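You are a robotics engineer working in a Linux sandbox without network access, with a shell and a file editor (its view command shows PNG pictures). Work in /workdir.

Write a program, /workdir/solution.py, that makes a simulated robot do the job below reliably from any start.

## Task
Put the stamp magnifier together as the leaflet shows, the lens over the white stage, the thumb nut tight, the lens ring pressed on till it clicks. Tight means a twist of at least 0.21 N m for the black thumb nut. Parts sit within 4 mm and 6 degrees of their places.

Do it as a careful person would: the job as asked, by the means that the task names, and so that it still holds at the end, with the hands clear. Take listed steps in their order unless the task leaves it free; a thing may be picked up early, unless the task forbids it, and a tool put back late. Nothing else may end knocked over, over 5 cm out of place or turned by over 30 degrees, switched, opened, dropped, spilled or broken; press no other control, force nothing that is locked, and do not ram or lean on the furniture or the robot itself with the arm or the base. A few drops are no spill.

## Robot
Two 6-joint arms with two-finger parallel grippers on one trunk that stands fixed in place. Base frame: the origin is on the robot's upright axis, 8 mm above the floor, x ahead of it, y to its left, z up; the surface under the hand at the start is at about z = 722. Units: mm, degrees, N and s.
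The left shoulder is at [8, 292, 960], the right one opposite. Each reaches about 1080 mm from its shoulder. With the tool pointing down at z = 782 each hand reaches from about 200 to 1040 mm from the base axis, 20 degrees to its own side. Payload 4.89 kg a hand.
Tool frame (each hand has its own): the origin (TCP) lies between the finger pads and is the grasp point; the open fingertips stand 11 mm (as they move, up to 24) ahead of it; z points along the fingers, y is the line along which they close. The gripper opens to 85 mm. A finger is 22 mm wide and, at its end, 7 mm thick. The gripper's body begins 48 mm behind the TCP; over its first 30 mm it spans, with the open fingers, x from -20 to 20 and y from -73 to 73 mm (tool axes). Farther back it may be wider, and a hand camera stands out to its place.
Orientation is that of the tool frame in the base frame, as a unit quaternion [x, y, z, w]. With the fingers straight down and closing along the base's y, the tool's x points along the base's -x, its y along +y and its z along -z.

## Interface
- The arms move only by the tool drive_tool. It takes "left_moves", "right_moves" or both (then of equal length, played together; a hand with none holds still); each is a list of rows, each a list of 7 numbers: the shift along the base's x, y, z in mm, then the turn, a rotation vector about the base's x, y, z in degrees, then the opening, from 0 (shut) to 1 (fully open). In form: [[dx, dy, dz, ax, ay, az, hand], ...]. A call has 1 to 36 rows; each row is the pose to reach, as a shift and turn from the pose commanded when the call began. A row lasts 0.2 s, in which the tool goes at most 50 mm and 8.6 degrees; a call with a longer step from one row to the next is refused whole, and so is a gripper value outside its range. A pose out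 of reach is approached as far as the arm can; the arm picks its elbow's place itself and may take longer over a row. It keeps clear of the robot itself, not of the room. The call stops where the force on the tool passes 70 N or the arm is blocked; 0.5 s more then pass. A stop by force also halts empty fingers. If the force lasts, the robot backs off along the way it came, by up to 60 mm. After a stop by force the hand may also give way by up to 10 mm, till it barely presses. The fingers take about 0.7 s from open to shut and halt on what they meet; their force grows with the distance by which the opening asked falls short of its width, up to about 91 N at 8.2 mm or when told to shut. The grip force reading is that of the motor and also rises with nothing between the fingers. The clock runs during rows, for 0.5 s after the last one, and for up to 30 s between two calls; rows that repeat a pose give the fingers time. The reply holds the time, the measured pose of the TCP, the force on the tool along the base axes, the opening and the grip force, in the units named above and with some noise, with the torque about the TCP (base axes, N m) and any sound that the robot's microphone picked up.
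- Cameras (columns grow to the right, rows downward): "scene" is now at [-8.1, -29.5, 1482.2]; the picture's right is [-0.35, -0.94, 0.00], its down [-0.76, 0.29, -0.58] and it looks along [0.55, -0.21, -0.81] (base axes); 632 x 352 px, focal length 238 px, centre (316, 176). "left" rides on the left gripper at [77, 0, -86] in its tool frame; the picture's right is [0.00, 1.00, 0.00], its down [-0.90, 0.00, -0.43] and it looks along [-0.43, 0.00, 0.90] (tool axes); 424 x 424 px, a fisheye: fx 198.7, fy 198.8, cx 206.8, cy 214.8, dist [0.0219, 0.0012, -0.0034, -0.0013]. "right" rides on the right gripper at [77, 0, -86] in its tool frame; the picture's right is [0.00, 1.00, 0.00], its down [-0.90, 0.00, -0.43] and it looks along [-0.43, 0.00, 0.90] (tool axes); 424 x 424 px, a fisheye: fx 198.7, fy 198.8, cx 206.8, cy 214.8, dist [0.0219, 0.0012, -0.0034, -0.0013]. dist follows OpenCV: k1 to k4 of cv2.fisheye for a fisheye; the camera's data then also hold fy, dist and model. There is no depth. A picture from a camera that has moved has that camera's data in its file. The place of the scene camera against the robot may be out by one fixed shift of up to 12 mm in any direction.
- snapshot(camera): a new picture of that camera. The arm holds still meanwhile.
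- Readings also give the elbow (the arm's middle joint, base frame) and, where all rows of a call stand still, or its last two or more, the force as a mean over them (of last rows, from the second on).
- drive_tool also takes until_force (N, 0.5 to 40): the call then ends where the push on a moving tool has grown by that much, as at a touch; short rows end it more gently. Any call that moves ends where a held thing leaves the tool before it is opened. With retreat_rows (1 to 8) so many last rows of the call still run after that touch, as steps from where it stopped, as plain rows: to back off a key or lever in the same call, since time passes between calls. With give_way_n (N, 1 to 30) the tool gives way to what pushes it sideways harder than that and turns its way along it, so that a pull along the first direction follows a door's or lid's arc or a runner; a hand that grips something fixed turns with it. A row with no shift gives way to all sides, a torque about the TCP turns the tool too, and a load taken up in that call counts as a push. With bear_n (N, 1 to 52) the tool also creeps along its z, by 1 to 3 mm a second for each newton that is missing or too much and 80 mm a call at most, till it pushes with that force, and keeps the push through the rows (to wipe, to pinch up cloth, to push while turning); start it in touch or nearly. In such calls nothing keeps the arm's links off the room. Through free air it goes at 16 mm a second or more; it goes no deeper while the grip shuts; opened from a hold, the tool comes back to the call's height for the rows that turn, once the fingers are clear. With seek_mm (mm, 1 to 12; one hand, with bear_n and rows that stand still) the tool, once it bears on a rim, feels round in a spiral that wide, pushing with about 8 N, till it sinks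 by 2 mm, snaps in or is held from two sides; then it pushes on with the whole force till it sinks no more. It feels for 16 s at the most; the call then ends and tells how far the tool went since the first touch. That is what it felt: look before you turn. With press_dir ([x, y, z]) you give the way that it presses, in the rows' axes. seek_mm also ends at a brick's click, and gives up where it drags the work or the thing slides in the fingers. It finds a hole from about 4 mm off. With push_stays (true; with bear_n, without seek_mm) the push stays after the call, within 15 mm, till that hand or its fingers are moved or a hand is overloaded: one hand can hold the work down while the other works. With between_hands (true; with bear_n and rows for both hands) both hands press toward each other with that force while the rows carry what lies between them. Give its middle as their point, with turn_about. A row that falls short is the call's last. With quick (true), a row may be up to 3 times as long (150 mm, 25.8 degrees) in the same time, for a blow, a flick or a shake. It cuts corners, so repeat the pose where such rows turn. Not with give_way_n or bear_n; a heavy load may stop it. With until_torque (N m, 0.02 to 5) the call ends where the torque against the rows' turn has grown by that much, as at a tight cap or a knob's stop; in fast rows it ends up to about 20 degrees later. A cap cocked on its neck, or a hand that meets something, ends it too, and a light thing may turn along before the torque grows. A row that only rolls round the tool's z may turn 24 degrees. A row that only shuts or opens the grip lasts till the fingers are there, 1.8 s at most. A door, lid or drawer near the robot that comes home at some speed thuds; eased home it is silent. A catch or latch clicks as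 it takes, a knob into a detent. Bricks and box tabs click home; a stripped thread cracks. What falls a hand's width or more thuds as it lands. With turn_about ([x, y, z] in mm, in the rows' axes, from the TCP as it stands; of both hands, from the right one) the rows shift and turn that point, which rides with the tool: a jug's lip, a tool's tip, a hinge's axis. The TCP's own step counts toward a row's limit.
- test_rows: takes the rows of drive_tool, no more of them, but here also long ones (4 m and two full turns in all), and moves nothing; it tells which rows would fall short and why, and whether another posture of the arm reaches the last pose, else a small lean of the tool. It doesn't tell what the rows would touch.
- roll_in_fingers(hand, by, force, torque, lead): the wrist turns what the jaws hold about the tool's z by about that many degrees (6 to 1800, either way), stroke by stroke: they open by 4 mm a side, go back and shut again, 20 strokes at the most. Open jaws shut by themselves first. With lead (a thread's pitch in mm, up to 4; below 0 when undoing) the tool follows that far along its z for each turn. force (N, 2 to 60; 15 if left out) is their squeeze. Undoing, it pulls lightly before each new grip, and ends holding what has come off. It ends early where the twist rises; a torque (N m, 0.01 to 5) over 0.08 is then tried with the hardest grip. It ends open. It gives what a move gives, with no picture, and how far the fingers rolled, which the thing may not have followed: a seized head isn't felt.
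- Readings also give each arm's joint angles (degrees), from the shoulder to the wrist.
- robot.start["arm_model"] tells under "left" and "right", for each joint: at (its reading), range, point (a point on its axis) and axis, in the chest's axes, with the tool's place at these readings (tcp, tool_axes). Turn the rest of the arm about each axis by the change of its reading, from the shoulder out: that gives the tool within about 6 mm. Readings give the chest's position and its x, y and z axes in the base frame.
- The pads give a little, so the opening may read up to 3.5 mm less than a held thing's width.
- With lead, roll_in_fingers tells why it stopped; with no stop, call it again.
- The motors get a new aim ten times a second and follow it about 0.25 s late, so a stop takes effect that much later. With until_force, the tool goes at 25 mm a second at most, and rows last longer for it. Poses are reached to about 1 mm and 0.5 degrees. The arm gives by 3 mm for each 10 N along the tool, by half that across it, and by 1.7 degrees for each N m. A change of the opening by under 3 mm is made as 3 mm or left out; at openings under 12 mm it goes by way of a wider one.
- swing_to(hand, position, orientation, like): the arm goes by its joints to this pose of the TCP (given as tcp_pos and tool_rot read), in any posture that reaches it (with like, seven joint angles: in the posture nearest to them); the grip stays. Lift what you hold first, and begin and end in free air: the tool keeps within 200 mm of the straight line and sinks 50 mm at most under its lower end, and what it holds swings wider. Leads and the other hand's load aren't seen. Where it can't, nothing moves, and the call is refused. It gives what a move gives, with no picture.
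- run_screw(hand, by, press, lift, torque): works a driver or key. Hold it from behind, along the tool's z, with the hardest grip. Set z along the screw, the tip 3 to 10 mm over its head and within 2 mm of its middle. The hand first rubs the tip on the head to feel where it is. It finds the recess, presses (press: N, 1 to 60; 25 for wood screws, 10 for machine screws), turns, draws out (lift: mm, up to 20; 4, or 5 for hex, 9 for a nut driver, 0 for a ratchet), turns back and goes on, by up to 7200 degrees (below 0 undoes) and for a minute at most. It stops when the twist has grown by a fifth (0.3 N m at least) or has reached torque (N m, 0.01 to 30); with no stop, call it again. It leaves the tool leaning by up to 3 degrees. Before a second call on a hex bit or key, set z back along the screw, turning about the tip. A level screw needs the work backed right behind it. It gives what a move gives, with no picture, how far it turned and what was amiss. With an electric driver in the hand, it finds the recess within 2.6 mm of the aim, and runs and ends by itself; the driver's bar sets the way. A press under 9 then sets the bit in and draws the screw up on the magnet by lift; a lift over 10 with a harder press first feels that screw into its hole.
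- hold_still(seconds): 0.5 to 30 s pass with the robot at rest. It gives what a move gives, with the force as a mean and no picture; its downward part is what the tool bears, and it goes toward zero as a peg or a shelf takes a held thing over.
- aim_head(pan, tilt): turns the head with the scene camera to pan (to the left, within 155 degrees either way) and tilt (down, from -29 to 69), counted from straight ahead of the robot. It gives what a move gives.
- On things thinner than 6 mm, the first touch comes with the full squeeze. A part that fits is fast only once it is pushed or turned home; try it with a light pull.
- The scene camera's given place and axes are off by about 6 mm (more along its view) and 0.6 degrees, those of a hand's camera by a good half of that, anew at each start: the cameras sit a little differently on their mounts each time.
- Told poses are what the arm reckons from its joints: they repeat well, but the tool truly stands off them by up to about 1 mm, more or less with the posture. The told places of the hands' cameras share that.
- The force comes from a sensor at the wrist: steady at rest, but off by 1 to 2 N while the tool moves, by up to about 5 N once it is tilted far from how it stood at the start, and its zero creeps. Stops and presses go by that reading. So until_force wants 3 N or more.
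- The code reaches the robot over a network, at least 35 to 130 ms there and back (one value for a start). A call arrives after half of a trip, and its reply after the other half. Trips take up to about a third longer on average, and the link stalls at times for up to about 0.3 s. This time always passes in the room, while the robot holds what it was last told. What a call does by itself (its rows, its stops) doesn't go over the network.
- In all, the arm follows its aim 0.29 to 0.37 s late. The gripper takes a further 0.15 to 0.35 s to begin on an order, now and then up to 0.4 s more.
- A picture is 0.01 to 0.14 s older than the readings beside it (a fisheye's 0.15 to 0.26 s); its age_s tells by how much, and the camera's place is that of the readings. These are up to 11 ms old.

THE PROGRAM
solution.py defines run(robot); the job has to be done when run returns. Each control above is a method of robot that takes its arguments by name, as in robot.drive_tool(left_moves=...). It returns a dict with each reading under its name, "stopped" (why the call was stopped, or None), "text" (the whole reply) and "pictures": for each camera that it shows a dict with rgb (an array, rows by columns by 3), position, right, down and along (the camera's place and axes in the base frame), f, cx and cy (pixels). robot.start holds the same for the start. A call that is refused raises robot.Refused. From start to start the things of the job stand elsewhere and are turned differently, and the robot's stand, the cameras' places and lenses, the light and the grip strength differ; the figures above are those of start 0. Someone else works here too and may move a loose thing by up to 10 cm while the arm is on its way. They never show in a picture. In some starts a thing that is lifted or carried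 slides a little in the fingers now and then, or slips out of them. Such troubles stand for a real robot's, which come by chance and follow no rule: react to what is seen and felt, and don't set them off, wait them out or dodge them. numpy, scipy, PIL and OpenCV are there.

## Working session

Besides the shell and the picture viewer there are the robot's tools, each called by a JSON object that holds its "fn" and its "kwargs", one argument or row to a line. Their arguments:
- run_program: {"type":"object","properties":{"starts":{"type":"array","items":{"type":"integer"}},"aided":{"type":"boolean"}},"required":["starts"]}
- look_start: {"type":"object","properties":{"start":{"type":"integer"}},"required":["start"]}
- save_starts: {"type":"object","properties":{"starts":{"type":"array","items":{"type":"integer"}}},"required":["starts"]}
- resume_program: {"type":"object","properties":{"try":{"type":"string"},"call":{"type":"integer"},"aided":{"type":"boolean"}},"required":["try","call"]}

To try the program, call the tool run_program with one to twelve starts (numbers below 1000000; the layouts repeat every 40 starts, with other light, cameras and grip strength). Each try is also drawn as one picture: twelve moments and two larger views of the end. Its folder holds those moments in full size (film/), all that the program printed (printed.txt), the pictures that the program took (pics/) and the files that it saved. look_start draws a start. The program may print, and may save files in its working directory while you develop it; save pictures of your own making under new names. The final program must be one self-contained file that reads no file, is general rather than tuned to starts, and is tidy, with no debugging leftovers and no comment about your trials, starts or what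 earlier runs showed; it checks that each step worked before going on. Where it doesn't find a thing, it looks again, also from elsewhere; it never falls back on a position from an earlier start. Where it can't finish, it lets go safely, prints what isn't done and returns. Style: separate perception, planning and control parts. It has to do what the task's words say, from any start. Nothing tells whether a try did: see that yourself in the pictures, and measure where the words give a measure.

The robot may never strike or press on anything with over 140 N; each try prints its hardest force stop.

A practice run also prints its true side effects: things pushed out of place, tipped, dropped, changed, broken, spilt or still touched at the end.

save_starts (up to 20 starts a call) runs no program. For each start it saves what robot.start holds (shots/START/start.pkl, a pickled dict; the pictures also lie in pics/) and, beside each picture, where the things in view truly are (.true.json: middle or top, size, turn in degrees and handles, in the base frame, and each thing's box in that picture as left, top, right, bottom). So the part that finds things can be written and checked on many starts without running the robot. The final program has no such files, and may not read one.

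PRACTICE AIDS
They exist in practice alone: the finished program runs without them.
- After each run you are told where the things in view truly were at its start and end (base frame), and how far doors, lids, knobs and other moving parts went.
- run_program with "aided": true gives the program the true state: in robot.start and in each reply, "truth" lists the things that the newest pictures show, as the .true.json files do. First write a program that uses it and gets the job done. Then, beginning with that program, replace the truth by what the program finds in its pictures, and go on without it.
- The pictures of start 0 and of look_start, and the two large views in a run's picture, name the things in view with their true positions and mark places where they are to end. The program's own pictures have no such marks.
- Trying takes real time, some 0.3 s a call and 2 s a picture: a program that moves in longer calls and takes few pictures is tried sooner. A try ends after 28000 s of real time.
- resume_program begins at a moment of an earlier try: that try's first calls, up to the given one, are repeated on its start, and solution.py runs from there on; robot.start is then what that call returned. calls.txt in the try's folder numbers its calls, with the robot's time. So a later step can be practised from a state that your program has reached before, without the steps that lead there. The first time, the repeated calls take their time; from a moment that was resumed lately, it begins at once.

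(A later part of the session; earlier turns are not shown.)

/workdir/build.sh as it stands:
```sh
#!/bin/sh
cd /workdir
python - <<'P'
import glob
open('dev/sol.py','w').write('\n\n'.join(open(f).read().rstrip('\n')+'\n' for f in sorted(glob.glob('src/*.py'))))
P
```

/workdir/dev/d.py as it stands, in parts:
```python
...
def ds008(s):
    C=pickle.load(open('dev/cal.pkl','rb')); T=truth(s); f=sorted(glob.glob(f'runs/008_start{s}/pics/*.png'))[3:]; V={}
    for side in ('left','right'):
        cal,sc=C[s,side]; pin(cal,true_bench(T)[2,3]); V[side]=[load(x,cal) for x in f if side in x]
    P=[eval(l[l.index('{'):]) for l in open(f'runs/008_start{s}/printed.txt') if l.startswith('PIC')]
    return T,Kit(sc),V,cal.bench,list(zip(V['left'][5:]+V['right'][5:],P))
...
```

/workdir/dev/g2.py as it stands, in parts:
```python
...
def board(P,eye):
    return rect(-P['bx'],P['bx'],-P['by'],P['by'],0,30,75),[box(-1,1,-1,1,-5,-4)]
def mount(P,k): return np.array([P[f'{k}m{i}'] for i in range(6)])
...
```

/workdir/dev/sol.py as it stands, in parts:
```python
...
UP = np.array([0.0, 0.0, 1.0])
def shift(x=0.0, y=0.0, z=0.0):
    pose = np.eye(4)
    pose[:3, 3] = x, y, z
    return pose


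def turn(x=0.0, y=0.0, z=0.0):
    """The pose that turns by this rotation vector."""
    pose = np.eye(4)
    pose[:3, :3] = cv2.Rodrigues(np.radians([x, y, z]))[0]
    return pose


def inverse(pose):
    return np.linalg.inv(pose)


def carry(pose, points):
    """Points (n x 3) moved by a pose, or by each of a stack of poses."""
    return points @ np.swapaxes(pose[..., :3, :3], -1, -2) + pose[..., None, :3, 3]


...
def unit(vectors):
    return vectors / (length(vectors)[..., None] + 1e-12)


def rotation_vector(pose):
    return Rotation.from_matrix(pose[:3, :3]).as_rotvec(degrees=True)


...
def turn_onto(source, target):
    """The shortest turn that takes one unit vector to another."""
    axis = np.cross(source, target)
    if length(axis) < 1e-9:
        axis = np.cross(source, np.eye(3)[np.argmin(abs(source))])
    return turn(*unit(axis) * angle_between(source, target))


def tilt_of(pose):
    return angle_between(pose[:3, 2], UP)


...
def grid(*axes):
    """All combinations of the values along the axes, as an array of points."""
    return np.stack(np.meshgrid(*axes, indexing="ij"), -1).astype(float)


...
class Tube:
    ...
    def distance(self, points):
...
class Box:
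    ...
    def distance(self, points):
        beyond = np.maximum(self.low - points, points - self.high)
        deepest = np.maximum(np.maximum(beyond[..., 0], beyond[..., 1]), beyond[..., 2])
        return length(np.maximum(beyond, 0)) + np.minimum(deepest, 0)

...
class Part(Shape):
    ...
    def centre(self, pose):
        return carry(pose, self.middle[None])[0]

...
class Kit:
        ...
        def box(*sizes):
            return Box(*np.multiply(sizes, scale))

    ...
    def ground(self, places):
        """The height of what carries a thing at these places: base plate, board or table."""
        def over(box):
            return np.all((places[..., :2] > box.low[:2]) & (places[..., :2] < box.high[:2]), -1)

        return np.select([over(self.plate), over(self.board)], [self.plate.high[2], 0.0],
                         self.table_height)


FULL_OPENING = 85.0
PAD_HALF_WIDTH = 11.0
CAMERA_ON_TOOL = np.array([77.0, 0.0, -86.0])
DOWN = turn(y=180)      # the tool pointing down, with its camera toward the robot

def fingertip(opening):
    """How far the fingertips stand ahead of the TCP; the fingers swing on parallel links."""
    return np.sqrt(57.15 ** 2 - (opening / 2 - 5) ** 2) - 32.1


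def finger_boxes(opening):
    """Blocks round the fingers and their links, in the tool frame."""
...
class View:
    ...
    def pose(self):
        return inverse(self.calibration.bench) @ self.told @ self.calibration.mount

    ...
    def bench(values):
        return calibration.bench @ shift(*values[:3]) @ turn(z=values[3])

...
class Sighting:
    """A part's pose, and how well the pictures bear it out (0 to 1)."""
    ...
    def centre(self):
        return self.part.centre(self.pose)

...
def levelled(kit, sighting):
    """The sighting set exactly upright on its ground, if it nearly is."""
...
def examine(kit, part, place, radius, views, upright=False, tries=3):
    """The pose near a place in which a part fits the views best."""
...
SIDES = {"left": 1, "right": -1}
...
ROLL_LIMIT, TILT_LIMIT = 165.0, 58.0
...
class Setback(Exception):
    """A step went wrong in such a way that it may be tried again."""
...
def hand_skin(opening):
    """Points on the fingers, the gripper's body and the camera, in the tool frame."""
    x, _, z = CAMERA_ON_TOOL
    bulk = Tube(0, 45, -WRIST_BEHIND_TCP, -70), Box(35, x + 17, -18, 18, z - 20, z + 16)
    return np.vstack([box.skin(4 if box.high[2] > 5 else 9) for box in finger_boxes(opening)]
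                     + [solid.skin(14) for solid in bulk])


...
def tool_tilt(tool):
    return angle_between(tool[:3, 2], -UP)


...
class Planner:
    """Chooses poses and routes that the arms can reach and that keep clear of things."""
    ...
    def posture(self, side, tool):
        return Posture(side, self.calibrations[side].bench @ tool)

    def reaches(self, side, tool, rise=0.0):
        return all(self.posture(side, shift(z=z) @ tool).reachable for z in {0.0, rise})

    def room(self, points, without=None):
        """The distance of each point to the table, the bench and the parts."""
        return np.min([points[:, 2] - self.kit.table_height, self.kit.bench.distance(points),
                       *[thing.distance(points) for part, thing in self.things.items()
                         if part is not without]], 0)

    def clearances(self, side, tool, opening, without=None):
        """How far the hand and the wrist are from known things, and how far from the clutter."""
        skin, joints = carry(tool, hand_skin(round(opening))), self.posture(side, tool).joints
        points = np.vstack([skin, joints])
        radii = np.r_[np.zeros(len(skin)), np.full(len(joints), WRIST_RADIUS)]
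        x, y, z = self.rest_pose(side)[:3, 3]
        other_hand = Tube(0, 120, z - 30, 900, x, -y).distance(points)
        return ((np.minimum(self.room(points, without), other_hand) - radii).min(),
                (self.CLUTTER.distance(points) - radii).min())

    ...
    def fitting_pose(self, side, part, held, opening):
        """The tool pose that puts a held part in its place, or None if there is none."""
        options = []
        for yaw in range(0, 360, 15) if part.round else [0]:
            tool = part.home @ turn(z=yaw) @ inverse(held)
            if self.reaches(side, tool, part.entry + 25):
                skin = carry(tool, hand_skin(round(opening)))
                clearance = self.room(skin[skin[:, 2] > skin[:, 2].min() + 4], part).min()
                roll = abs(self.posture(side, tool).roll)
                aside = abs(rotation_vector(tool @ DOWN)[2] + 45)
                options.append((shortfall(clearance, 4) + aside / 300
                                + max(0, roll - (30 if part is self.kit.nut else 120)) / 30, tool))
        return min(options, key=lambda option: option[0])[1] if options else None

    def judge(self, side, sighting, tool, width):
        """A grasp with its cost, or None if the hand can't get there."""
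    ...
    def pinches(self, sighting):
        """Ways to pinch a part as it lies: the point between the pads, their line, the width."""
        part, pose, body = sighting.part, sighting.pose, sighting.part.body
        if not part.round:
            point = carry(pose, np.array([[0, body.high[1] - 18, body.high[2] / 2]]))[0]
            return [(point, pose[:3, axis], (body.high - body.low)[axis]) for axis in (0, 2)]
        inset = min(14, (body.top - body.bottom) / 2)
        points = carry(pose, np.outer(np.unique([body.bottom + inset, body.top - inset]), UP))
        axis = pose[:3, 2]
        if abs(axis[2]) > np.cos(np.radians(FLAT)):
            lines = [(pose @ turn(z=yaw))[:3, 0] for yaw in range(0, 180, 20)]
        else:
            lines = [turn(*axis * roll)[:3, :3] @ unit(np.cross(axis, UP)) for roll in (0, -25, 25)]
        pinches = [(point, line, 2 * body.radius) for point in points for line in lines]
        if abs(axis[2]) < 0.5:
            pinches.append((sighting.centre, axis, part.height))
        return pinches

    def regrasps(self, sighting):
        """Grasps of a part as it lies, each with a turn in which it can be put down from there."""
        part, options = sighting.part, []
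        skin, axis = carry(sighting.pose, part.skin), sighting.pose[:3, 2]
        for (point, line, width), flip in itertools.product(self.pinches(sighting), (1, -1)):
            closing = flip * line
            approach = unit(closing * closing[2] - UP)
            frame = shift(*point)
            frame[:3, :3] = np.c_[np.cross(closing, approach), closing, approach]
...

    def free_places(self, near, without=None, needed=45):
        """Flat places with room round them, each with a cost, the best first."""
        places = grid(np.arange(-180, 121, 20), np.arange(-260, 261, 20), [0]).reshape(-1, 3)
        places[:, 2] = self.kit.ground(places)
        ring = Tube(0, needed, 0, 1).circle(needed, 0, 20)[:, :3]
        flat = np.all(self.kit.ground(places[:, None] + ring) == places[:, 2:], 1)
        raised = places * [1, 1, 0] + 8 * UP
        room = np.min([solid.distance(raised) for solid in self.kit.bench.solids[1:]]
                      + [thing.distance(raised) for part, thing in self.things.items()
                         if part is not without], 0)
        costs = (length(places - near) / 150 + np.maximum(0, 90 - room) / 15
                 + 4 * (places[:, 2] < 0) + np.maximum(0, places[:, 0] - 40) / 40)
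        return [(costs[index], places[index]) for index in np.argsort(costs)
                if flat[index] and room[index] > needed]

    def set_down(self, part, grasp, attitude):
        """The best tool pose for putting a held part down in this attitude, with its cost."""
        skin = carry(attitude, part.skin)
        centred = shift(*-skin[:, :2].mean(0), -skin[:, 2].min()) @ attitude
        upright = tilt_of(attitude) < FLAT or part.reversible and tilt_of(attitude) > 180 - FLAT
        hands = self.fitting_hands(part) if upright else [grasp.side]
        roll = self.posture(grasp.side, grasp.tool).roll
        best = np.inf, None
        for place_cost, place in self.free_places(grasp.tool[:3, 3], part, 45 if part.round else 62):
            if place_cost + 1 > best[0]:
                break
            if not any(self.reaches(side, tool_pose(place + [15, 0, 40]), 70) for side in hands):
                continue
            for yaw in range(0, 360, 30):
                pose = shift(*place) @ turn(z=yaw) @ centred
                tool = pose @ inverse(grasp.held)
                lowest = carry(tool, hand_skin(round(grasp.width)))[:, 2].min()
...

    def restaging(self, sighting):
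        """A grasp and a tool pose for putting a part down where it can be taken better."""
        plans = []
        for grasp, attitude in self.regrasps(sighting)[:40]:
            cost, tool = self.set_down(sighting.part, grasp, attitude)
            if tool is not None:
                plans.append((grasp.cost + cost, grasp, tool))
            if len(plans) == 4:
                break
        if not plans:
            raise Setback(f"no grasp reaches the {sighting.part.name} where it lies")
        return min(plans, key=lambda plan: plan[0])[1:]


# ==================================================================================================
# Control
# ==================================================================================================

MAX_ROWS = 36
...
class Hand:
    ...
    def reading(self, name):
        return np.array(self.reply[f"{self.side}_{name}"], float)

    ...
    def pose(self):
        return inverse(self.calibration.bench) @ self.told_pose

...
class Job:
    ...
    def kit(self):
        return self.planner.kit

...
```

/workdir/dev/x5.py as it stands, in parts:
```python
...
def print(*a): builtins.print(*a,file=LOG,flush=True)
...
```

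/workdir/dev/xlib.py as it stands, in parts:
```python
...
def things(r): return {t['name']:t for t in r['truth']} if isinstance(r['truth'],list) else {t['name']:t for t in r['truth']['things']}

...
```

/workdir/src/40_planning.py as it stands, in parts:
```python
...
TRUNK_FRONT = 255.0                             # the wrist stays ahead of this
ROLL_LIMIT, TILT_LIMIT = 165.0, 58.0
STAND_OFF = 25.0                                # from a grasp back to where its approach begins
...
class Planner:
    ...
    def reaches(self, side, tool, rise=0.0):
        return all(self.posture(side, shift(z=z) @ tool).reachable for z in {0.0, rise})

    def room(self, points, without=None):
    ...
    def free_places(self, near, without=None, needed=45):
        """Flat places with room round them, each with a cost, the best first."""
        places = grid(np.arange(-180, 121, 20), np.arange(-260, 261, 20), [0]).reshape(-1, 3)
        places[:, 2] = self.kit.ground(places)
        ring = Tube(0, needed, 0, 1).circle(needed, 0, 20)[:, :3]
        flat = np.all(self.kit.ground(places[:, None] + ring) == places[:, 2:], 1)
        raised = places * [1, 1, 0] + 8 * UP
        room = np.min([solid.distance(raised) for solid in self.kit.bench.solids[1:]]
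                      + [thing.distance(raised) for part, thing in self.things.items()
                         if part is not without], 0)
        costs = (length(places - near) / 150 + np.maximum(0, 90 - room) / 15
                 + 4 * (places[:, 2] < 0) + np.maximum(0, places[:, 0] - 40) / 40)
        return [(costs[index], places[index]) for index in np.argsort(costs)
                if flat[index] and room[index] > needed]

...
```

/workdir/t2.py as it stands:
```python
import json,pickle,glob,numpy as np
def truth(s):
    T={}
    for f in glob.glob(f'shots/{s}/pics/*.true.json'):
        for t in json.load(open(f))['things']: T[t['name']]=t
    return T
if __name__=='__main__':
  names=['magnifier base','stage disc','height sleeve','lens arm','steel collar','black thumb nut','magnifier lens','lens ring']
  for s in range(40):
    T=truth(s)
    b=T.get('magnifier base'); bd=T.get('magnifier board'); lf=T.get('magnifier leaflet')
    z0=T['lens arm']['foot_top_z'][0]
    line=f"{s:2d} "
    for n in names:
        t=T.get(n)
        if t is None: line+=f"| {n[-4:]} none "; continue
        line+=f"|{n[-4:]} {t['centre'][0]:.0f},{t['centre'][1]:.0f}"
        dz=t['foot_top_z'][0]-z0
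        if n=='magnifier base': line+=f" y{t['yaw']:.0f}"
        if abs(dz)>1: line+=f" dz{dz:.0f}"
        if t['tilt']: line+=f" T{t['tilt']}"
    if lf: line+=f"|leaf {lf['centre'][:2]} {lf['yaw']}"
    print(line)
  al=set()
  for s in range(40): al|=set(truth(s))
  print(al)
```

```bash
cd /workdir && python - <<'E'
s=open('src/40_planning.py').read()
a=s.index('    def regrasps'); b=s.index('    def free_places')
s=s[:a]+'''    def landings(self, sighting, closing):
        """Attitudes in which a pinched part may be put down, with the cost of what is left then."""
        part, axis = sighting.part, sighting.pose[:3, 2]
        targets = [(0, UP), (0 if part.reversible else 70, -UP)]
        if part.round:
            level = unit(np.cross(closing, UP) if abs(closing @ axis) < 0.9 else axis * [1, 1, 0])
            targets += [(35, level), (35, -level)]
        return [(cost, turn_onto(axis, target)) for cost, target in targets]

    def regrasps(self, sighting):
        """Grips of a part as it lies, each with the attitude that it can be put down in."""
        part, options = sighting.part, []
        skin = carry(sighting.pose, part.skin)
        # The pinched point may lie so far behind the fingertips, and so far off the pads' middle.
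        depth, off = grid([2, 3, 4, 5, 7, 9, 12], np.arange(-8, 9)).reshape(-1, 2).T
        weakness = 24 / np.minimum(depth, PAD_HALF_WIDTH - abs(off))
        for (point, line, width), flip in itertools.product(self.pinches(sighting), (1, -1)):
            closing = flip * line
            approach = unit(closing * closing[2] - UP)
            frame = shift(*point)
            frame[:3, :3] = np.c_[np.cross(closing, approach), closing, approach]
            hand = hand_skin(round(width))
            tips = np.vstack([box.skin(8) for box in finger_boxes(width) if box.high[2] > 8])
            moves = np.c_[off, 0 * off, depth - fingertip(width)]
            landings = self.landings(sighting, closing)
            for tool in (frame @ turn(y=pitch) for pitch in range(-56, 57, 7)):
                blocked = self.room(carry(tool, tips + moves[:, None]), bench_only=True).min(1) < 1.2
                for left_to_do, righting in landings:
                    after = righting @ tool
                    tilts = tool_tilt(tool), tool_tilt(after)
                    overhang = carry(righting, skin)[:, 2].min() - carry(after, hand)[:, 2].min()
                    drop = np.maximum(0, 1 + overhang - moves @ after[2, :3])
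                    costs = np.where(blocked | (drop > 4), np.inf, weakness + 2 * drop)
                    if max(tilts) < TILT_LIMIT and np.isfinite(costs.min()):
                        cost = left_to_do + costs.min() + sum(tilts) / 30 + 10 * abs(closing[2])
                        options.append((cost, tool @ shift(*moves[costs.argmin()]), width,
                                        righting @ sighting.pose))
        return sorted(options, key=lambda option: option[0])

'''+s[b:]
s=s.replace("self.room(carry(tool, tips + moves[:, None]), bench_only=True).min(1) < 1.2","self.kit.over_ground(carry(tool, tips + moves[:, None])).min(1) < 1.2")
a=s.index('    def restaging')
s=s[:a]+'''    def restaging(self, sighting):
        """A grasp and a tool pose for putting a part down where it can be taken better."""
        grasps, best = [], (np.inf, None, None)
        for cost, tool, width, attitude in self.regrasps(sighting):
            if cost + 2.5 > best[0]:
                break
            if sighting.distance(carry(tool, hand_skin(round(width + 6)))).min() < 1:
                continue
            for grasp in filter(None, (self.judge(side, sighting, tool, width) for side in SIDES)):
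                limit = best[0] - cost - grasp.cost
                extra, landing = self.set_down(sighting.part, grasp, attitude, limit - 0.5)
                if landing is not None:
                    best = cost + grasp.cost + extra, grasp, landing
        if best[1] is None:
            raise Setback(f"no grasp reaches the {sighting.part.name} where it lies")
        best[1].cost = best[0]
        return best[1:]
'''
s=s.replace("grasps, best = [], (np.inf, None, None)","best = np.inf, None, None")
s=s.replace("def set_down(self, part, grasp, attitude):","def set_down(self, part, grasp, attitude, limit=np.inf):").replace('''        best = np.inf, None
        for place_cost''','''        best = min(limit, 20), None
        for place_cost''')
s=s.replace("np.unique([body.bottom + inset, body.top - inset])","np.unique(np.linspace(body.bottom + inset, body.top - inset, 4).round(1))")
s=s.replace("places = grid(np.arange(-180, 121, 20), np.arange(-260, 261, 20), [0])","places = grid(np.arange(-170, 121, 30), np.arange(-240, 241, 30), [0])")
open('src/40_planning.py','w').write(s)
s=open('src/20_models.py').read()
s=s.replace('''                         self.table_height)
''','''                         self.table_height)

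    def over_ground(self, points):
        """The distance of points from the table, the board and the base plate."""
        return np.min([points[..., 2] - self.table_height, self.board.distance(points),
                       self.plate.distance(points)], 0)
''')
open('src/20_models.py','w').write(s)
E
./build.sh; python -m cProfile -o /tmp/p dev/t_plan.py | grep RE; python -c "
import pstats; pstats.Stats('/tmp/p').sort_stats('cumtime').print_stats('sol.py',12)" | tail -15 | cut -c1-110
```

```text
   ncalls  tottime  percall  cumtime  percall filename:lineno(function)
        1    0.001    0.001    9.748    9.748 /workdir/dev/sol.py:1113(restaging)
        3    0.059    0.020    8.847    2.949 /workdir/dev/sol.py:1081(set_down)
     5260    0.070    0.000    8.092    0.002 /workdir/dev/sol.py:880(clearances)
    42921    0.099    0.000    5.758    0.000 /workdir/dev/sol.py:215(distance)
     5331    0.034    0.000    5.400    0.001 /workdir/dev/sol.py:874(room)
    32304    0.050    0.000    3.899    0.000 /workdir/dev/sol.py:571(distance)
    74816    2.411    0.000    3.324    0.000 /workdir/dev/sol.py:145(distance)
        7    0.002    0.000    2.679    0.383 /workdir/dev/sol.py:709(examine)
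    59591    1.653    0.000    2.528    0.000 /workdir/dev/sol.py:188(distance)
        7    1.053    0.150    2.144    0.306 /workdir/dev/sol.py:662(scan)
    14742    0.030    0.000    2.098    0.000 /workdir/dev/sol.py:868(posture)
    14742    0.365    0.000    2.067    0.000 /workdir/dev/sol.py:800(__init__)

Traceback (most recent call last):
  File "dev/t_plan.py", line 16, in <module>
    g,tool=P.restaging(f); new=tool@g.held
           ~~~~~~~~~~~^^^
  File "/workdir/dev/sol.py", line 1127, in restaging
    raise Setback(f"no grasp reaches the {sighting.part.name} where it lies")
sol.Setback: no grasp reaches the height sleeve where it lies
```

```bash
cd /workdir && cat > dev/t_p2.py <<'E'
from d import *
T,K,V,B,CL=ds008(34); P=Planner(K,{k:V[k][0].calibration for k in V})
for p in K.parts:
    cl=[x for x in CL if x[1]['name']==p.name]; vs=[x[0] for x in cl]; c=carry(inverse(vs[0].calibration.bench),np.array([cl[0][1]['centre']]))[0]
    P.things[p]=levelled(K,examine(K,p,c,35 if p is K.arm else 10,vs))
f=P.things[K.sleeve]; print(f.pose[:3,2],f.centre,K.board.high); t=time.time(); R=P.regrasps(f); print(len(R),time.time()-t)
for cost,tool,w,att in R[:22]:
    print(round(cost,1),tool[:3,2],tool[2,0].round(1),tool[:3,3].round(),round(P.posture('left',tool).roll),P.reaches('left',tool),np.round(P.clearances('left',tool,w+16,K.sleeve),1),f.distance(carry(tool,hand_skin(round(w+6)))).min().round(1))
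E
python dev/t_p2.py
```

```text
[-1.   -0.03  0.  ] [189.37 228.25  -2.73] [159.92 291.62   0.  ]
190 0.373828649520874
7.0 [ 0.57  0.02 -0.82] -0.6 [188. 228.  15.] -4 True [  2.3 -49.2] 2.8
7.0 [ 0.57  0.02 -0.82] -0.6 [178. 228.  15.] -4 True [  2.3 -49.2] 2.8
7.0 [ 0.57  0.02 -0.82] 0.6 [178. 228.  15.] 176 False [  2.3 -49.2] 2.8
7.0 [ 0.57  0.02 -0.82] -0.6 [169. 228.  15.] -4 True [  2.3 -49.2] 2.8
7.0 [ 0.57  0.02 -0.82] 0.6 [169. 228.  15.] 176 False [  2.3 -49.2] 2.8
7.0 [ 0.67  0.02 -0.74] -0.7 [186. 228.  14.] -4 True [ -3.  -78.1] 2.9
7.0 [ 0.67  0.02 -0.74] 0.7 [186. 228.  14.] 176 False [  2.2 -78.1] 2.9
7.0 [ 0.67  0.02 -0.74] -0.7 [176. 228.  14.] -4 True [ -2.3 -78. ] 2.9
7.0 [ 0.67  0.02 -0.74] 0.7 [176. 228.  14.] 176 False [  2.2 -78. ] 2.9
7.0 [ 0.67  0.02 -0.74] -0.7 [167. 228.  14.] -4 True [ -1.1 -78. ] 2.9
7.0 [ 0.67  0.02 -0.74] 0.7 [167. 228.  14.] 176 False [  2.2 -78. ] 2.9
7.0 [ 0.75  0.02 -0.66] -0.8 [184. 228.  13.] -4 True [  -4.5 -108.8] 2.8
7.0 [ 0.75  0.02 -0.66] 0.8 [184. 228.  13.] 176 False [   2.1 -108.8] 2.8
7.0 [ 0.75  0.02 -0.66] -0.8 [174. 228.  13.] -4 True [  -5.5 -108.8] 2.8
7.0 [ 0.75  0.02 -0.66] 0.8 [174. 228.  13.] 176 False [   2.2 -108.8] 2.8
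7.0 [ 0.75  0.02 -0.66] -0.8 [165. 228.  13.] -4 True [  -5.  -108.8] 2.8
7.0 [ 0.75  0.02 -0.66] 0.8 [165. 228.  13.] 176 False [   1.8 -108.8] 2.8
7.0 [ 0.83  0.02 -0.56] -0.8 [182. 228.  11.] -3 True [ -14.2 -141.1] 2.8
7.0 [ 0.83  0.02 -0.56] 0.8 [182. 228.  11.] 177 False [   2.3 -141.1] 2.8
7.0 [ 0.83  0.02 -0.56] -0.8 [173. 228.  11.] -3 True [ -14.2 -141.1] 2.8
7.0 [ 0.83  0.02 -0.56] 0.8 [173. 228.  11.] 177 False [   1.9 -141.1] 2.8
7.0 [-0.57 -0.02 -0.82] 0.6 [210. 229.  15.] -3 True [   2.3 -123.1] 2.8
```

```bash
cd /workdir && python - <<'E'
s=open('src/40_planning.py').read()
s=s.replace('''        skin, joints = carry(tool, hand_skin(round(opening))), self.posture(side, tool).joints
''','''        skin = carry(tool, hand_skin(round(opening)))
        joints = carry(inverse(self.calibrations[side].bench), self.posture(side, tool).joints)
''')
open('src/40_planning.py','w').write(s)
E
./build.sh; python dev/t_plan.py | grep RE
cat > dev/hook.py <<'E'


# ---------------- dev hook (never in the final file)
import builtins,pickle,time,traceback,copy
np.set_printoptions(precision=1,suppress=True,linewidth=200)
_LOG=open('log.txt','w'); _S=dict(t=0,n=0,truth={},job=None,snaps=0); _REC=[]
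def log(*a): builtins.print(f"#{_S['n']} {_S['t']:.0f}s",*a,file=_LOG,flush=True)
def print(*a): builtins.print(*a); log('!!',*a)
def _take(r):
    if 'time' in r: _S['t']=r['time']
    t=r.get('truth')
    if t: _S['truth'].update({x['name']:x for x in (t if isinstance(t,list) else t['things'])})
class _Spy:
    def __init__(s,r): s.r=r; s.start=r.start; s.Refused=r.Refused; _take(r.start)
    def __getattr__(s,k):
        def f(**kw):
            r=getattr(s.r,k)(**kw); _S['n']+=1; _take(r)
            side='left' if 'left_moves' in kw or kw.get('hand')=='left' else 'right'
            ex=[l for l in r['text'].split('\n') if not l.startswith(('time','left_','right_','chest','head pan','left joints','right joints','hardest','stops so','truth','pictures','stopped'))]
            if k!='snapshot' and (ex or r['stopped'] and 'as much as was asked' not in r['stopped']): log('   >>',k,side,r['stopped'],ex,r[side+'_force'],r[side+'_opening'])
            return r
        return f
def _vs(f,cal):
    t=_S['truth'].get(f.part.name); s=f'{f.part.name[-6:]} {f.centre} t{tilt_of(f.pose):.0f} sc {f.score:.2f}'
    if t:
        c=carry(cal.bench@f.pose,np.array([[0,-29.5*_S['job'].kit.scale*(not f.part.round),f.part.height/2]]))[0]; s+=f" err {c-t['centre']} T{t['tilt']}"
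    return s
def _wrap(o,name,after):
    g=getattr(o,name) if o else globals()[name]
    def f(*a,**k):
        t=time.process_time(); r=g(*a,**k); _S['dt']=time.process_time()-t; after(r,*a,**k); return r
    setattr(o,name,f) if o else globals().__setitem__(name,f)
def _rec(kind,views,**k):
    J=_S['job']; _REC.append(dict(kind=kind,views=[(v.idx,v.op,copy.deepcopy((v.calibration.bench,v.calibration.mount))) for v in views],scale=J.kit.scale,fitted=len(J.fitted),truth=dict(_S['truth']),n=_S['n'],**k)); pickle.dump(_REC,open('rec.pkl','wb'))
def _look(v,h): v.idx=_S['snaps']; v.op=h.opening; _S['snaps']+=1; _S['view']=v
_wrap(Hand,'look',_look)
_wrap(None,'calibrate',lambda r,c,v,*a,**k:log('cal',np.round(r,3).tolist(),c.bench[:3,3],round(rotation_vector(c.bench)[2],2),c.mount[:3,3]))
def _det(r,kit,parts,views,*a,**k):
    log('detect',len(views),round(_S['dt'])); _rec('detect',views)
    for f in r: log('   ',_vs(f,views[0].calibration))
_wrap(None,'detect',_det)
def _touch(r,J,h):
    b=_S['truth'].get('magnifier base'); log('touch',h.side,h.calibration.bench[:3,3],h.calibration.mount[:3,3],b and (b['centre'],b['foot_top_z']))
_wrap(Job,'touch_board',_touch)
def _insp(r,J,g,*a):
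    log('inspect',r[1].side,_vs(r[0],r[1].calibration) if r[0] else 'NONE at '+_vs(g,r[1].calibration)); _rec('inspect',r[2],part=g.part.name,guess=g.pose,pose=r[0] and r[0].pose)
_wrap(Job,'inspect',_insp)
_wrap(Planner,'restaging',lambda r,P,f:log('restage',r[0].side,round(r[0].cost,1),r[0].tool[:3,2],f.part.centre(r[0].held),'->',r[1][:3,2],r[1][:3,3],round(_S['dt'])))
_wrap(Hand,'close_on',lambda r,h,p,g,s:log('closed',round(g.width,1),h.opening,h.reading('grip_force'),(inverse(g.tool)@h.pose)[:3,3],round(g.cost,1)))
def _pos(tag):
    def f(r,h,*a,**k):
        if h.grasp: log(tag,r,(inverse(h.part.home)@h.pose@h.grasp.held)[:3,3],h.reading('force'))
        elif r: log(tag,r,h.pose[:3,3],h.reading('force'),h.reading('wrist_torque')*100,h.opening)
    return f
for _n in ('feel','seek','push','screw'): _wrap(Hand,_n,_pos(_n))
def _ref(r,kit,part,pose,views,*a,**k):
    who=traceback.extract_stack()[-3].name
    if who not in('examine',): log(who,_vs(r,views[0].calibration),'moved',r.centre-part.centre(pose)); _rec(who,views,part=part.name,guess=pose,pose=r.pose)
_wrap(None,'refine',_ref)
def _hold(r,J,h,v):
    f=Sighting(h.part,h.pose@h.grasp.held,0); log('hold',_vs(f,h.calibration),h.opening,r); _rec('hold',[v],part=f.part.name,guess=f.pose,tool=h.pose)
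_wrap(Job,'check_hold',_hold)
def run(robot):
    _S['job']=J=Job(_Spy(robot))
    try: J.run()
    except Exception: log(traceback.format_exc()); raise
    log('cpu',round(time.process_time()))
E
cat > dev.sh <<'E'
#!/bin/sh
cd /workdir; ./build.sh; cat dev/sol.py dev/hook.py > solution.py; (cd /tmp && python /workdir/solution.py)
E
chmod +x dev.sh; ./dev.sh
```

```text
34 eeve [189. 228.  -3.] t90 look l z[66, 41] 0.1s 0.0s  left RE cost 16.0 w20 op36 z [ 0.57  0.02 -0.82] held [-6.6 -0.  26. ] -> [-0.39 -0.72 -0.57] [  40.  -180.    28.2] 0.6
34  nut [  -2. -308.    0.] t90 look r z[45, 45] 0.3s 0.0s  right RE cost 15.0 w26 op42 z [-0.01  0.57 -0.82] held [-5.9 -0.  21.8] -> [ 0.42 -0.7  -0.57] [  10.  -240.     7.1] 0.2
25 disc [-92. 276.   3.] t22 look l z[48, 48] 0.0s 0.0s  left RE cost 8.4 w46 op62 z [ 0.12  0.   -0.99] held [-6.  -0.  17.1] -> [-0.26 -0.01 -0.97] [-20.  150.    7.3] 0.6
25  nut [ -89. -210.    0.] t90 look r z[45, 45] 0.0s 0.0s  left RE cost 17.6 w27 op43 z [ 0.57  0.   -0.82] held [-6.  -0.  21.8] -> [-0.41 -0.71 -0.57] [ -20.  -210.     7.3] 0.2
39  nut [ -86. -200.    0.] t67 look r z[45, 45] 0.0s 0.0s  right RE cost 9.0 w27 op43 z [ 0.47 -0.02 -0.88] held [-6.6 -0.  21.3] -> [-0.63  0.03 -0.77] [ -20.  -180.     7.3] 0.5
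15  nut [ -68. -326.   -6.] t180 look r z[39, 39] 0.2s 0.0s  right RE cost 54.1 w26 op42 z [ 0.   -0.83 -0.56] held [-6.1  0.  21.2] -> [-0.48  0.28 -0.83] [ -20.4 -149.8   13.3] 0.5
15  nut [ -20. -150.   13.] t90 look r z[58, 58] 0.0s 0.0s  right RE cost 11.6 w26 op42 z [ 0.5  -0.29 -0.82] held [-5.9 -0.  21.8] -> [ 0.41  0.71 -0.57] [ -20. -150.    7.] 0.3
```

```bash
cd /workdir && python - <<'E'
s=open('src/40_planning.py').read()
s=s.replace('''        return all(self.posture(side, shift(z=z) @ tool).reachable for z in {0.0, rise})
''','''        """Whether an arm gets to a pose and so far over it, without crowding the other arm."""
        return (SIDES[side] * tool[1, 3] > -CROSS_LIMIT
                and all(self.posture(side, shift(z=z) @ tool).reachable for z in {0.0, rise}))
''').replace("+ 4 * (places[:, 2] < 0)","+ 2.5 * (places[:, 2] < 0)").replace('''ROLL_LIMIT, TILT''','''CROSS_LIMIT = 140.0                             # how far a hand may go into the other's half
ROLL_LIMIT, TILT''',1)
open('src/40_planning.py','w').write(s)
E
./dev.sh
```

```text
(no output)
```

{"fn": "run_program", "kwargs": {
  "starts": [25,34,15,11],
  "aided": true
}}

```text
start 25: the program crashed; ended at 8 s after 3 calls; force stops 0; side effects: none; picture: runs/012_start25/film.png
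truly, at the start (base frame, mm): stage disc middle [484.0, 216.0, 741.0], turned -58.0 degrees; height sleeve middle [578.0, 233.0, 768.0], turned -58.0 degrees; lens arm middle [648.0, 117.0, 749.0], turned -90.0 degrees; steel collar middle [592.0, -252.0, 744.0], turned -67.0 degrees; magnifier lens middle [722.0, -276.0, 746.0], turned -4.0 degrees; black thumb nut middle [487.0, -271.0, 739.0], turned -90.0 degrees; lens ring middle [713.0, -95.0, 747.0], turned -107.0 degrees; postage printer print key middle [873.0, -423.0, 856.0], slid to -0.0 (shut 0.0, open 3.0); library seal press lever middle [582.0, 515.0, 858.0], turned to -0.0 degrees (shut 0.0, open 26.0); magnifier base middle [577.0, -60.0, 793.0], turned -90.0 degrees; numbering press knob middle [608.0, -634.0, 801.0], turned to -0.0 degrees (shut 0.0, open 18.0); library seal press seal die middle [609.0, 516.0, 785.0], slid to -0.0 (shut 0.0, open 16.0); picture postcard middle [1032.0, -293.0, 1034.0], turned -90.0 degrees; postage printer middle [885.0, -423.0, 788.0], turned -90.0 degrees; magnifier board middle [620.0, -59.0, 739.0], turned -90.0 degrees; picture postcard middle [1031.0, -213.0, 1169.0], turned -90.0 degrees
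truly, at the end (base frame, mm): stage disc middle [484.0, 216.0, 741.0], turned -58.0 degrees; height sleeve middle [578.0, 233.0, 768.0], turned -58.0 degrees; lens arm middle [648.0, 117.0, 749.0], turned -90.0 degrees; steel collar middle [592.0, -252.0, 744.0], turned -67.0 degrees; magnifier lens middle [722.0, -276.0, 746.0], turned -4.0 degrees; black thumb nut middle [487.0, -271.0, 739.0], turned -90.0 degrees; lens ring middle [713.0, -95.0, 747.0], turned -107.0 degrees; numbering press knob middle [608.0, -634.0, 801.0], turned to -0.0 degrees (shut 0.0, open 18.0); sleeve heat sealer bar middle [893.0, 287.0, 822.0], turned to -0.0 degrees (shut 0.0, open 24.0); library seal press lever middle [582.0, 515.0, 858.0], turned to -0.0 degrees (shut 0.0, open 26.0); sleeve heat sealer middle [882.0, 287.0, 764.0], turned -90.0 degrees; numbering press middle [611.0, -634.0, 769.0], turned -90.0 degrees; library seal press seal die middle [609.0, 516.0, 785.0], slid to -0.0 (shut 0.0, open 16.0); library seal press middle [609.0, 516.0, 776.0], turned -90.0 degrees; postage printer print key middle [873.0, -423.0, 856.0], slid to -0.0 (shut 0.0, open 3.0); coin counting bank zero key middle [819.0, 572.0, 806.0], slid to -0.0 (shut 0.0, open 3.0)
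truly, parts that move: postage printer print key slides from 0 (shut) to 3 (open) mm: -0 at the start, -0 to -0 on the way, -0 at the end; library seal press lever turns from 0 (shut) to 26 (open) degrees: -0 at the start, -0 to -0 on the way, -0 at the end; numbering press knob turns from 0 (shut) to 18 (open) degrees: -0 at the start, -0 to -0 on the way, -0 at the end; library seal press seal die slides from 0 (shut) to 16 (open) mm: -0 at the start, -0 to -0 on the way, -0 at the end; desk right top drawer slides from 0 (shut) to 360 (open) mm: 0 at the start, 0 to 0 on the way, 0 at the end; sleeve heat sealer bar turns from 0 (shut) to 24 (open) degrees: -0 at the start, -0 to -0 on the way, -0 at the end; coin counting bank zero key slides from 0 (shut) to 3 (open) mm: -0 at the start, -0 to -0 on the way, -0 at the end
Traceback (most recent call last):
  File "solution.py", line 1678, in run
    try: J.run()
         ~~~~~^^
  File "solution.py", line 1602, in run
    self.attempt(self.survey)
    ~~~~~~~~~~~~^^^^^^^^^^^^^
  File "solution.py", line 1592, in attempt
    return step(*arguments)
  File "solution.py", line 1360, in survey
    own = self.views_from(hand, [(85, 330, 185, 0), (-10, 250, 175, 0), (95, 150, 175, 0)])
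  File "solution.py", line 1352, in views_from
    views.append(hand.look())
                 ~~~~~~~~~^^
  File "solution.py", line 1644, in f
    t=time.process_time(); r=g(*a,**k); _S['dt']=time.process_time()-t; after(r,*a,**k); return r
                             ~^^^^^^^^
  File "solution.py", line 1177, in look
    return View(self.reply["pictures"][self.side], self.calibration, self.told_pose,
                                                                     ^^^^^^^^^^^^^^
  File "solution.py", line 1163, in told_pose
    pose = shift(*self.reading("tcp_pos"))
                  ~~~~~~~~~~~~^^^^^^^^^^^
  File "solution.py", line 1155, in reading
    return np.array(self.reply[f"{self.side}_{name}"], float)
                    ~~~~~~~~~~^^^^^^^^^^^^^^^^^^^^^^^
KeyError: 'left_tcp_pos'

start 34: the program crashed; ended at 8 s after 3 calls; force stops 0; side effects: none; picture: runs/012_start34/film.png
truly, at the start (base frame, mm): stage disc middle [500.0, 457.0, 754.0], turned -94.0 degrees; height sleeve middle [758.0, 418.0, 744.0], turned 97.0 degrees; lens arm middle [619.0, 363.0, 756.0], turned 42.0 degrees; steel collar middle [687.0, -122.0, 738.0], turned -59.0 degrees; magnifier lens middle [705.0, 135.0, 753.0], turned -104.0 degrees; black thumb nut middle [615.0, -133.0, 746.0], turned -175.0 degrees; lens ring middle [695.0, 242.0, 755.0], turned 25.0 degrees; library seal press lever middle [543.0, 747.0, 866.0], turned to -0.0 degrees (shut 0.0, open 26.0); magnifier base middle [590.0, 174.0, 799.0], turned -85.0 degrees; magnifier board middle [632.0, 178.0, 747.0], turned -85.0 degrees; library seal press seal die middle [570.0, 750.0, 792.0], slid to -0.0 (shut 0.0, open 16.0); library seal press middle [570.0, 750.0, 783.0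], turned -85.0 degrees; sleeve heat sealer bar middle [874.0, 547.0, 830.0], turned to -0.0 degrees (shut 0.0, open 24.0); magnifier leaflet middle [886.0, 141.0, 866.0], turned -82.0 degrees; sleeve heat sealer middle [863.0, 546.0, 771.0], turned -85.0 degrees; coin counting bank zero key middle [775.0, 824.0, 813.0], slid to -0.0 (shut 0.0, open 3.0)
truly, at the end (base frame, mm): stage disc middle [500.0, 457.0, 754.0], turned -94.0 degrees; height sleeve middle [758.0, 418.0, 744.0], turned 97.0 degrees; lens arm middle [619.0, 363.0, 756.0], turned 42.0 degrees; steel collar middle [687.0, -122.0, 738.0], turned -59.0 degrees; magnifier lens middle [705.0, 135.0, 753.0], turned -104.0 degrees; black thumb nut middle [615.0, -133.0, 746.0], turned -175.0 degrees; lens ring middle [695.0, 242.0, 755.0], turned 25.0 degrees; numbering press knob middle [669.0, -396.0, 808.0], turned to -0.0 degrees (shut 0.0, open 18.0); sleeve heat sealer bar middle [874.0, 547.0, 830.0], turned to -0.0 degrees (shut 0.0, open 24.0); library seal press lever middle [543.0, 747.0, 866.0], turned to -0.0 degrees (shut 0.0, open 26.0); numbering press middle [673.0, -395.0, 776.0], turned -85.0 degrees; sleeve heat sealer middle [863.0, 546.0, 771.0], turned -85.0 degrees; library seal press seal die middle [570.0, 750.0, 792.0], slid to -0.0 (shut 0.0, open 16.0); library seal press middle [570.0, 750.0, 783.0], turned -85.0 degrees; postage printer print key middle [915.0, -162.0, 864.0], slid to -0.0 (shut 0.0, open 3.0); coin counting bank zero key middle [775.0, 824.0, 813.0], slid to -0.0 (shut 0.0, open 3.0)
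truly, parts that move: library seal press lever turns from 0 (shut) to 26 (open) degrees: -0 at the start, -0 to -0 on the way, -0 at the end; library seal press seal die slides from 0 (shut) to 16 (open) mm: -0 at the start, -0 to -0 on the way, -0 at the end; sleeve heat sealer bar turns from 0 (shut) to 24 (open) degrees: -0 at the start, -0 to -0 on the way, -0 at the end; coin counting bank zero key slides from 0 (shut) to 3 (open) mm: -0 at the start, -0 to -0 on the way, -0 at the end; numbering press knob turns from 0 (shut) to 18 (open) degrees: -0 at the start, -0 to -0 on the way, -0 at the end; postage printer print key slides from 0 (shut) to 3 (open) mm: -0 at the start, -0 to -0 on the way, -0 at the end; desk right top drawer slides from 0 (shut) to 360 (open) mm: 46.5 at the start, 46.5 to 46.5 on the way, 46.5 at the end
Traceback (most recent call last):
  File "solution.py", line 1678, in run
    try: J.run()
         ~~~~~^^
  File "solution.py", line 1602, in run
    self.attempt(self.survey)
    ~~~~~~~~~~~~^^^^^^^^^^^^^
  File "solution.py", line 1592, in attempt
    return step(*arguments)
  File "solution.py", line 1360, in survey
    own = self.views_from(hand, [(85, 330, 185, 0), (-10, 250, 175, 0), (95, 150, 175, 0)])
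  File "solution.py", line 1352, in views_from
    views.append(hand.look())
                 ~~~~~~~~~^^
  File "solution.py", line 1644, in f
    t=time.process_time(); r=g(*a,**k); _S['dt']=time.process_time()-t; after(r,*a,**k); return r
                             ~^^^^^^^^
  File "solution.py", line 1177, in look
    return View(self.reply["pictures"][self.side], self.calibration, self.told_pose,
                                                                     ^^^^^^^^^^^^^^
  File "solution.py", line 1163, in told_pose
    pose = shift(*self.reading("tcp_pos"))
                  ~~~~~~~~~~~~^^^^^^^^^^^
  File "solution.py", line 1155, in reading
    return np.array(self.reply[f"{self.side}_{name}"], float)
                    ~~~~~~~~~~^^^^^^^^^^^^^^^^^^^^^^^
KeyError: 'left_tcp_pos'

start 15: the program crashed; ended at 8 s after 3 calls; force stops 0; side effects: none; picture: runs/012_start15/film.png
truly, at the start (base frame, mm): stage disc middle [673.0, 123.0, 750.0], turned -30.0 degrees; height sleeve middle [824.0, 225.0, 771.0], turned -163.0 degrees; lens arm middle [806.0, 1.0, 753.0], turned 96.0 degrees; steel collar middle [584.0, -151.0, 747.0], turned -177.0 degrees; magnifier lens middle [822.0, 103.0, 750.0], turned 7.0 degrees; black thumb nut middle [545.0, -321.0, 737.0], turned -159.0 degrees; lens ring middle [682.0, -231.0, 751.0], turned 61.0 degrees; magnifier base middle [677.0, -14.0, 795.0], turned -102.0 degrees; magnifier board middle [718.0, -23.0, 743.0], turned -102.0 degrees; numbering press knob middle [588.0, -583.0, 805.0], turned to -0.0 degrees (shut 0.0, open 18.0); postage printer print key middle [891.0, -431.0, 860.0], slid to -0.0 (shut 0.0, open 3.0)
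truly, at the end (base frame, mm): stage disc middle [673.0, 123.0, 750.0], turned -30.0 degrees; height sleeve middle [824.0, 225.0, 771.0], turned -163.0 degrees; lens arm middle [806.0, 1.0, 753.0], turned 96.0 degrees; steel collar middle [584.0, -151.0, 747.0], turned -177.0 degrees; magnifier lens middle [822.0, 103.0, 750.0], turned 7.0 degrees; black thumb nut middle [545.0, -321.0, 737.0], turned -159.0 degrees; lens ring middle [682.0, -231.0, 751.0], turned 61.0 degrees; numbering press knob middle [588.0, -583.0, 805.0], turned to -0.0 degrees (shut 0.0, open 18.0); sleeve heat sealer bar middle [1057.0, 260.0, 827.0], turned to -0.0 degrees (shut 0.0, open 24.0); library seal press lever middle [799.0, 548.0, 863.0], turned to -0.0 degrees (shut 0.0, open 26.0); numbering press middle [592.0, -584.0, 773.0], turned -102.0 degrees; sleeve heat sealer middle [1046.0, 262.0, 768.0], turned -102.0 degrees; library seal press seal die middle [825.0, 542.0, 789.0], slid to -0.0 (shut 0.0, open 16.0); library seal press middle [825.0, 542.0, 780.0], turned -102.0 degrees; postage printer print key middle [891.0, -431.0, 860.0], slid to -0.0 (shut 0.0, open 3.0); coin counting bank zero key middle [1043.0, 554.0, 810.0], slid to -0.0 (shut 0.0, open 3.0)
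truly, parts that move: numbering press knob turns from 0 (shut) to 18 (open) degrees: -0 at the start, -0 to -0 on the way, -0 at the end; postage printer print key slides from 0 (shut) to 3 (open) mm: -0 at the start, -0 to -0 on the way, -0 at the end; desk right top drawer slides from 0 (shut) to 360 (open) mm: 0 at the start, 0 to 0 on the way, 0 at the end; sleeve heat sealer bar turns from 0 (shut) to 24 (open) degrees: -0 at the start, -0 to -0 on the way, -0 at the end; library seal press lever turns from 0 (shut) to 26 (open) degrees: -0 at the start, -0 to -0 on the way, -0 at the end; library seal press seal die slides from 0 (shut) to 16 (open) mm: -0 at the start, -0 to -0 on the way, -0 at the end; coin counting bank zero key slides from 0 (shut) to 3 (open) mm: -0 at the start, -0 to -0 on the way, -0 at the end
Traceback (most recent call last):
  File "solution.py", line 1678, in run
    try: J.run()
         ~~~~~^^
  File "solution.py", line 1602, in run
    self.attempt(self.survey)
    ~~~~~~~~~~~~^^^^^^^^^^^^^
  File "solution.py", line 1592, in attempt
    return step(*arguments)
  File "solution.py", line 1360, in survey
    own = self.views_from(hand, [(85, 330, 185, 0), (-10, 250, 175, 0), (95, 150, 175, 0)])
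  File "solution.py", line 1352, in views_from
    views.append(hand.look())
                 ~~~~~~~~~^^
  File "solution.py", line 1644, in f
    t=time.process_time(); r=g(*a,**k); _S['dt']=time.process_time()-t; after(r,*a,**k); return r
                             ~^^^^^^^^
  File "solution.py", line 1177, in look
    return View(self.reply["pictures"][self.side], self.calibration, self.told_pose,
                                                                     ^^^^^^^^^^^^^^
  File "solution.py", line 1163, in told_pose
    pose = shift(*self.reading("tcp_pos"))
                  ~~~~~~~~~~~~^^^^^^^^^^^
  File "solution.py", line 1155, in reading
    return np.array(self.reply[f"{self.side}_{name}"], float)
                    ~~~~~~~~~~^^^^^^^^^^^^^^^^^^^^^^^
KeyError: 'left_tcp_pos'

start 11: the program crashed; ended at 7 s after 3 calls; force stops 0; side effects: none; picture: runs/012_start11/film.png
truly, at the start (base frame, mm): stage disc middle [799.0, 181.0, 745.0], turned -65.0 degrees; height sleeve middle [924.0, 222.0, 767.0], turned -4.0 degrees; lens arm middle [930.0, 45.0, 747.0], turned -108.0 degrees; steel collar middle [897.0, -273.0, 742.0], turned 137.0 degrees; magnifier lens middle [933.0, -185.0, 745.0], turned 89.0 degrees; black thumb nut middle [755.0, -203.0, 745.0], turned -81.0 degrees; lens ring middle [839.0, -187.0, 746.0], turned 146.0 degrees; numbering press knob middle [744.0, -541.0, 799.0], turned to -0.0 degrees (shut 0.0, open 18.0); numbering press middle [748.0, -542.0, 767.0], turned -101.0 degrees; magnifier base middle [829.0, 28.0, 791.0], turned -101.0 degrees; magnifier board middle [871.0, 20.0, 738.0], turned -101.0 degrees; postage printer print key middle [1046.0, -387.0, 854.0], slid to -0.0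 (shut 0.0, open 3.0); library seal press lever middle [948.0, 591.0, 857.0], turned to -0.0 degrees (shut 0.0, open 26.0)
truly, at the end (base frame, mm): stage disc middle [799.0, 181.0, 745.0], turned -65.0 degrees; height sleeve middle [924.0, 222.0, 767.0], turned -4.0 degrees; lens arm middle [930.0, 45.0, 747.0], turned -108.0 degrees; steel collar middle [897.0, -273.0, 742.0], turned 137.0 degrees; magnifier lens middle [933.0, -185.0, 745.0], turned 89.0 degrees; black thumb nut middle [755.0, -203.0, 745.0], turned -81.0 degrees; lens ring middle [839.0, -187.0, 746.0], turned 146.0 degrees; numbering press knob middle [744.0, -541.0, 799.0], turned to -0.0 degrees (shut 0.0, open 18.0); library seal press lever middle [948.0, 591.0, 857.0], turned to -0.0 degrees (shut 0.0, open 26.0); numbering press middle [748.0, -542.0, 767.0], turned -101.0 degrees; library seal press seal die middle [975.0, 585.0, 783.0], slid to -0.0 (shut 0.0, open 16.0); sleeve heat sealer bar middle [1208.0, 305.0, 821.0], turned to -0.0 degrees (shut 0.0, open 24.0); library seal press middle [975.0, 585.0, 774.0], turned -101.0 degrees; sleeve heat sealer middle [1197.0, 307.0, 762.0], turned -101.0 degrees; postage printer print key middle [1046.0, -387.0, 854.0], slid to -0.0 (shut 0.0, open 3.0); magnifier base middle [829.0, 28.0, 791.0], turned -101.0 degrees
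truly, parts that move: numbering press knob turns from 0 (shut) to 18 (open) degrees: -0 at the start, -0 to -0 on the way, -0 at the end; postage printer print key slides from 0 (shut) to 3 (open) mm: -0 at the start, -0 to -0 on the way, -0 at the end; library seal press lever turns from 0 (shut) to 26 (open) degrees: -0 at the start, -0 to -0 on the way, -0 at the end; desk right top drawer slides from 0 (shut) to 360 (open) mm: 0 at the start, 0 to 0 on the way, 0 at the end; library seal press seal die slides from 0 (shut) to 16 (open) mm: -0 at the start, -0 to -0 on the way, -0 at the end; sleeve heat sealer bar turns from 0 (shut) to 24 (open) degrees: -0 at the start, -0 to -0 on the way, -0 at the end
Traceback (most recent call last):
  File "solution.py", line 1678, in run
    try: J.run()
         ~~~~~^^
  File "solution.py", line 1602, in run
    self.attempt(self.survey)
    ~~~~~~~~~~~~^^^^^^^^^^^^^
  File "solution.py", line 1592, in attempt
    return step(*arguments)
  File "solution.py", line 1360, in survey
    own = self.views_from(hand, [(85, 330, 185, 0), (-10, 250, 175, 0), (95, 150, 175, 0)])
  File "solution.py", line 1352, in views_from
    views.append(hand.look())
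                 ~~~~~~~~~^^
  File "solution.py", line 1644, in f
    t=time.process_time(); r=g(*a,**k); _S['dt']=time.process_time()-t; after(r,*a,**k); return r
                             ~^^^^^^^^
  File "solution.py", line 1177, in look
    return View(self.reply["pictures"][self.side], self.calibration, self.told_pose,
                                                                     ^^^^^^^^^^^^^^
  File "solution.py", line 1163, in told_pose
    pose = shift(*self.reading("tcp_pos"))
                  ~~~~~~~~~~~~^^^^^^^^^^^
  File "solution.py", line 1155, in reading
    return np.array(self.reply[f"{self.side}_{name}"], float)
                    ~~~~~~~~~~^^^^^^^^^^^^^^^^^^^^^^^
KeyError: 'left_tcp_pos'
```

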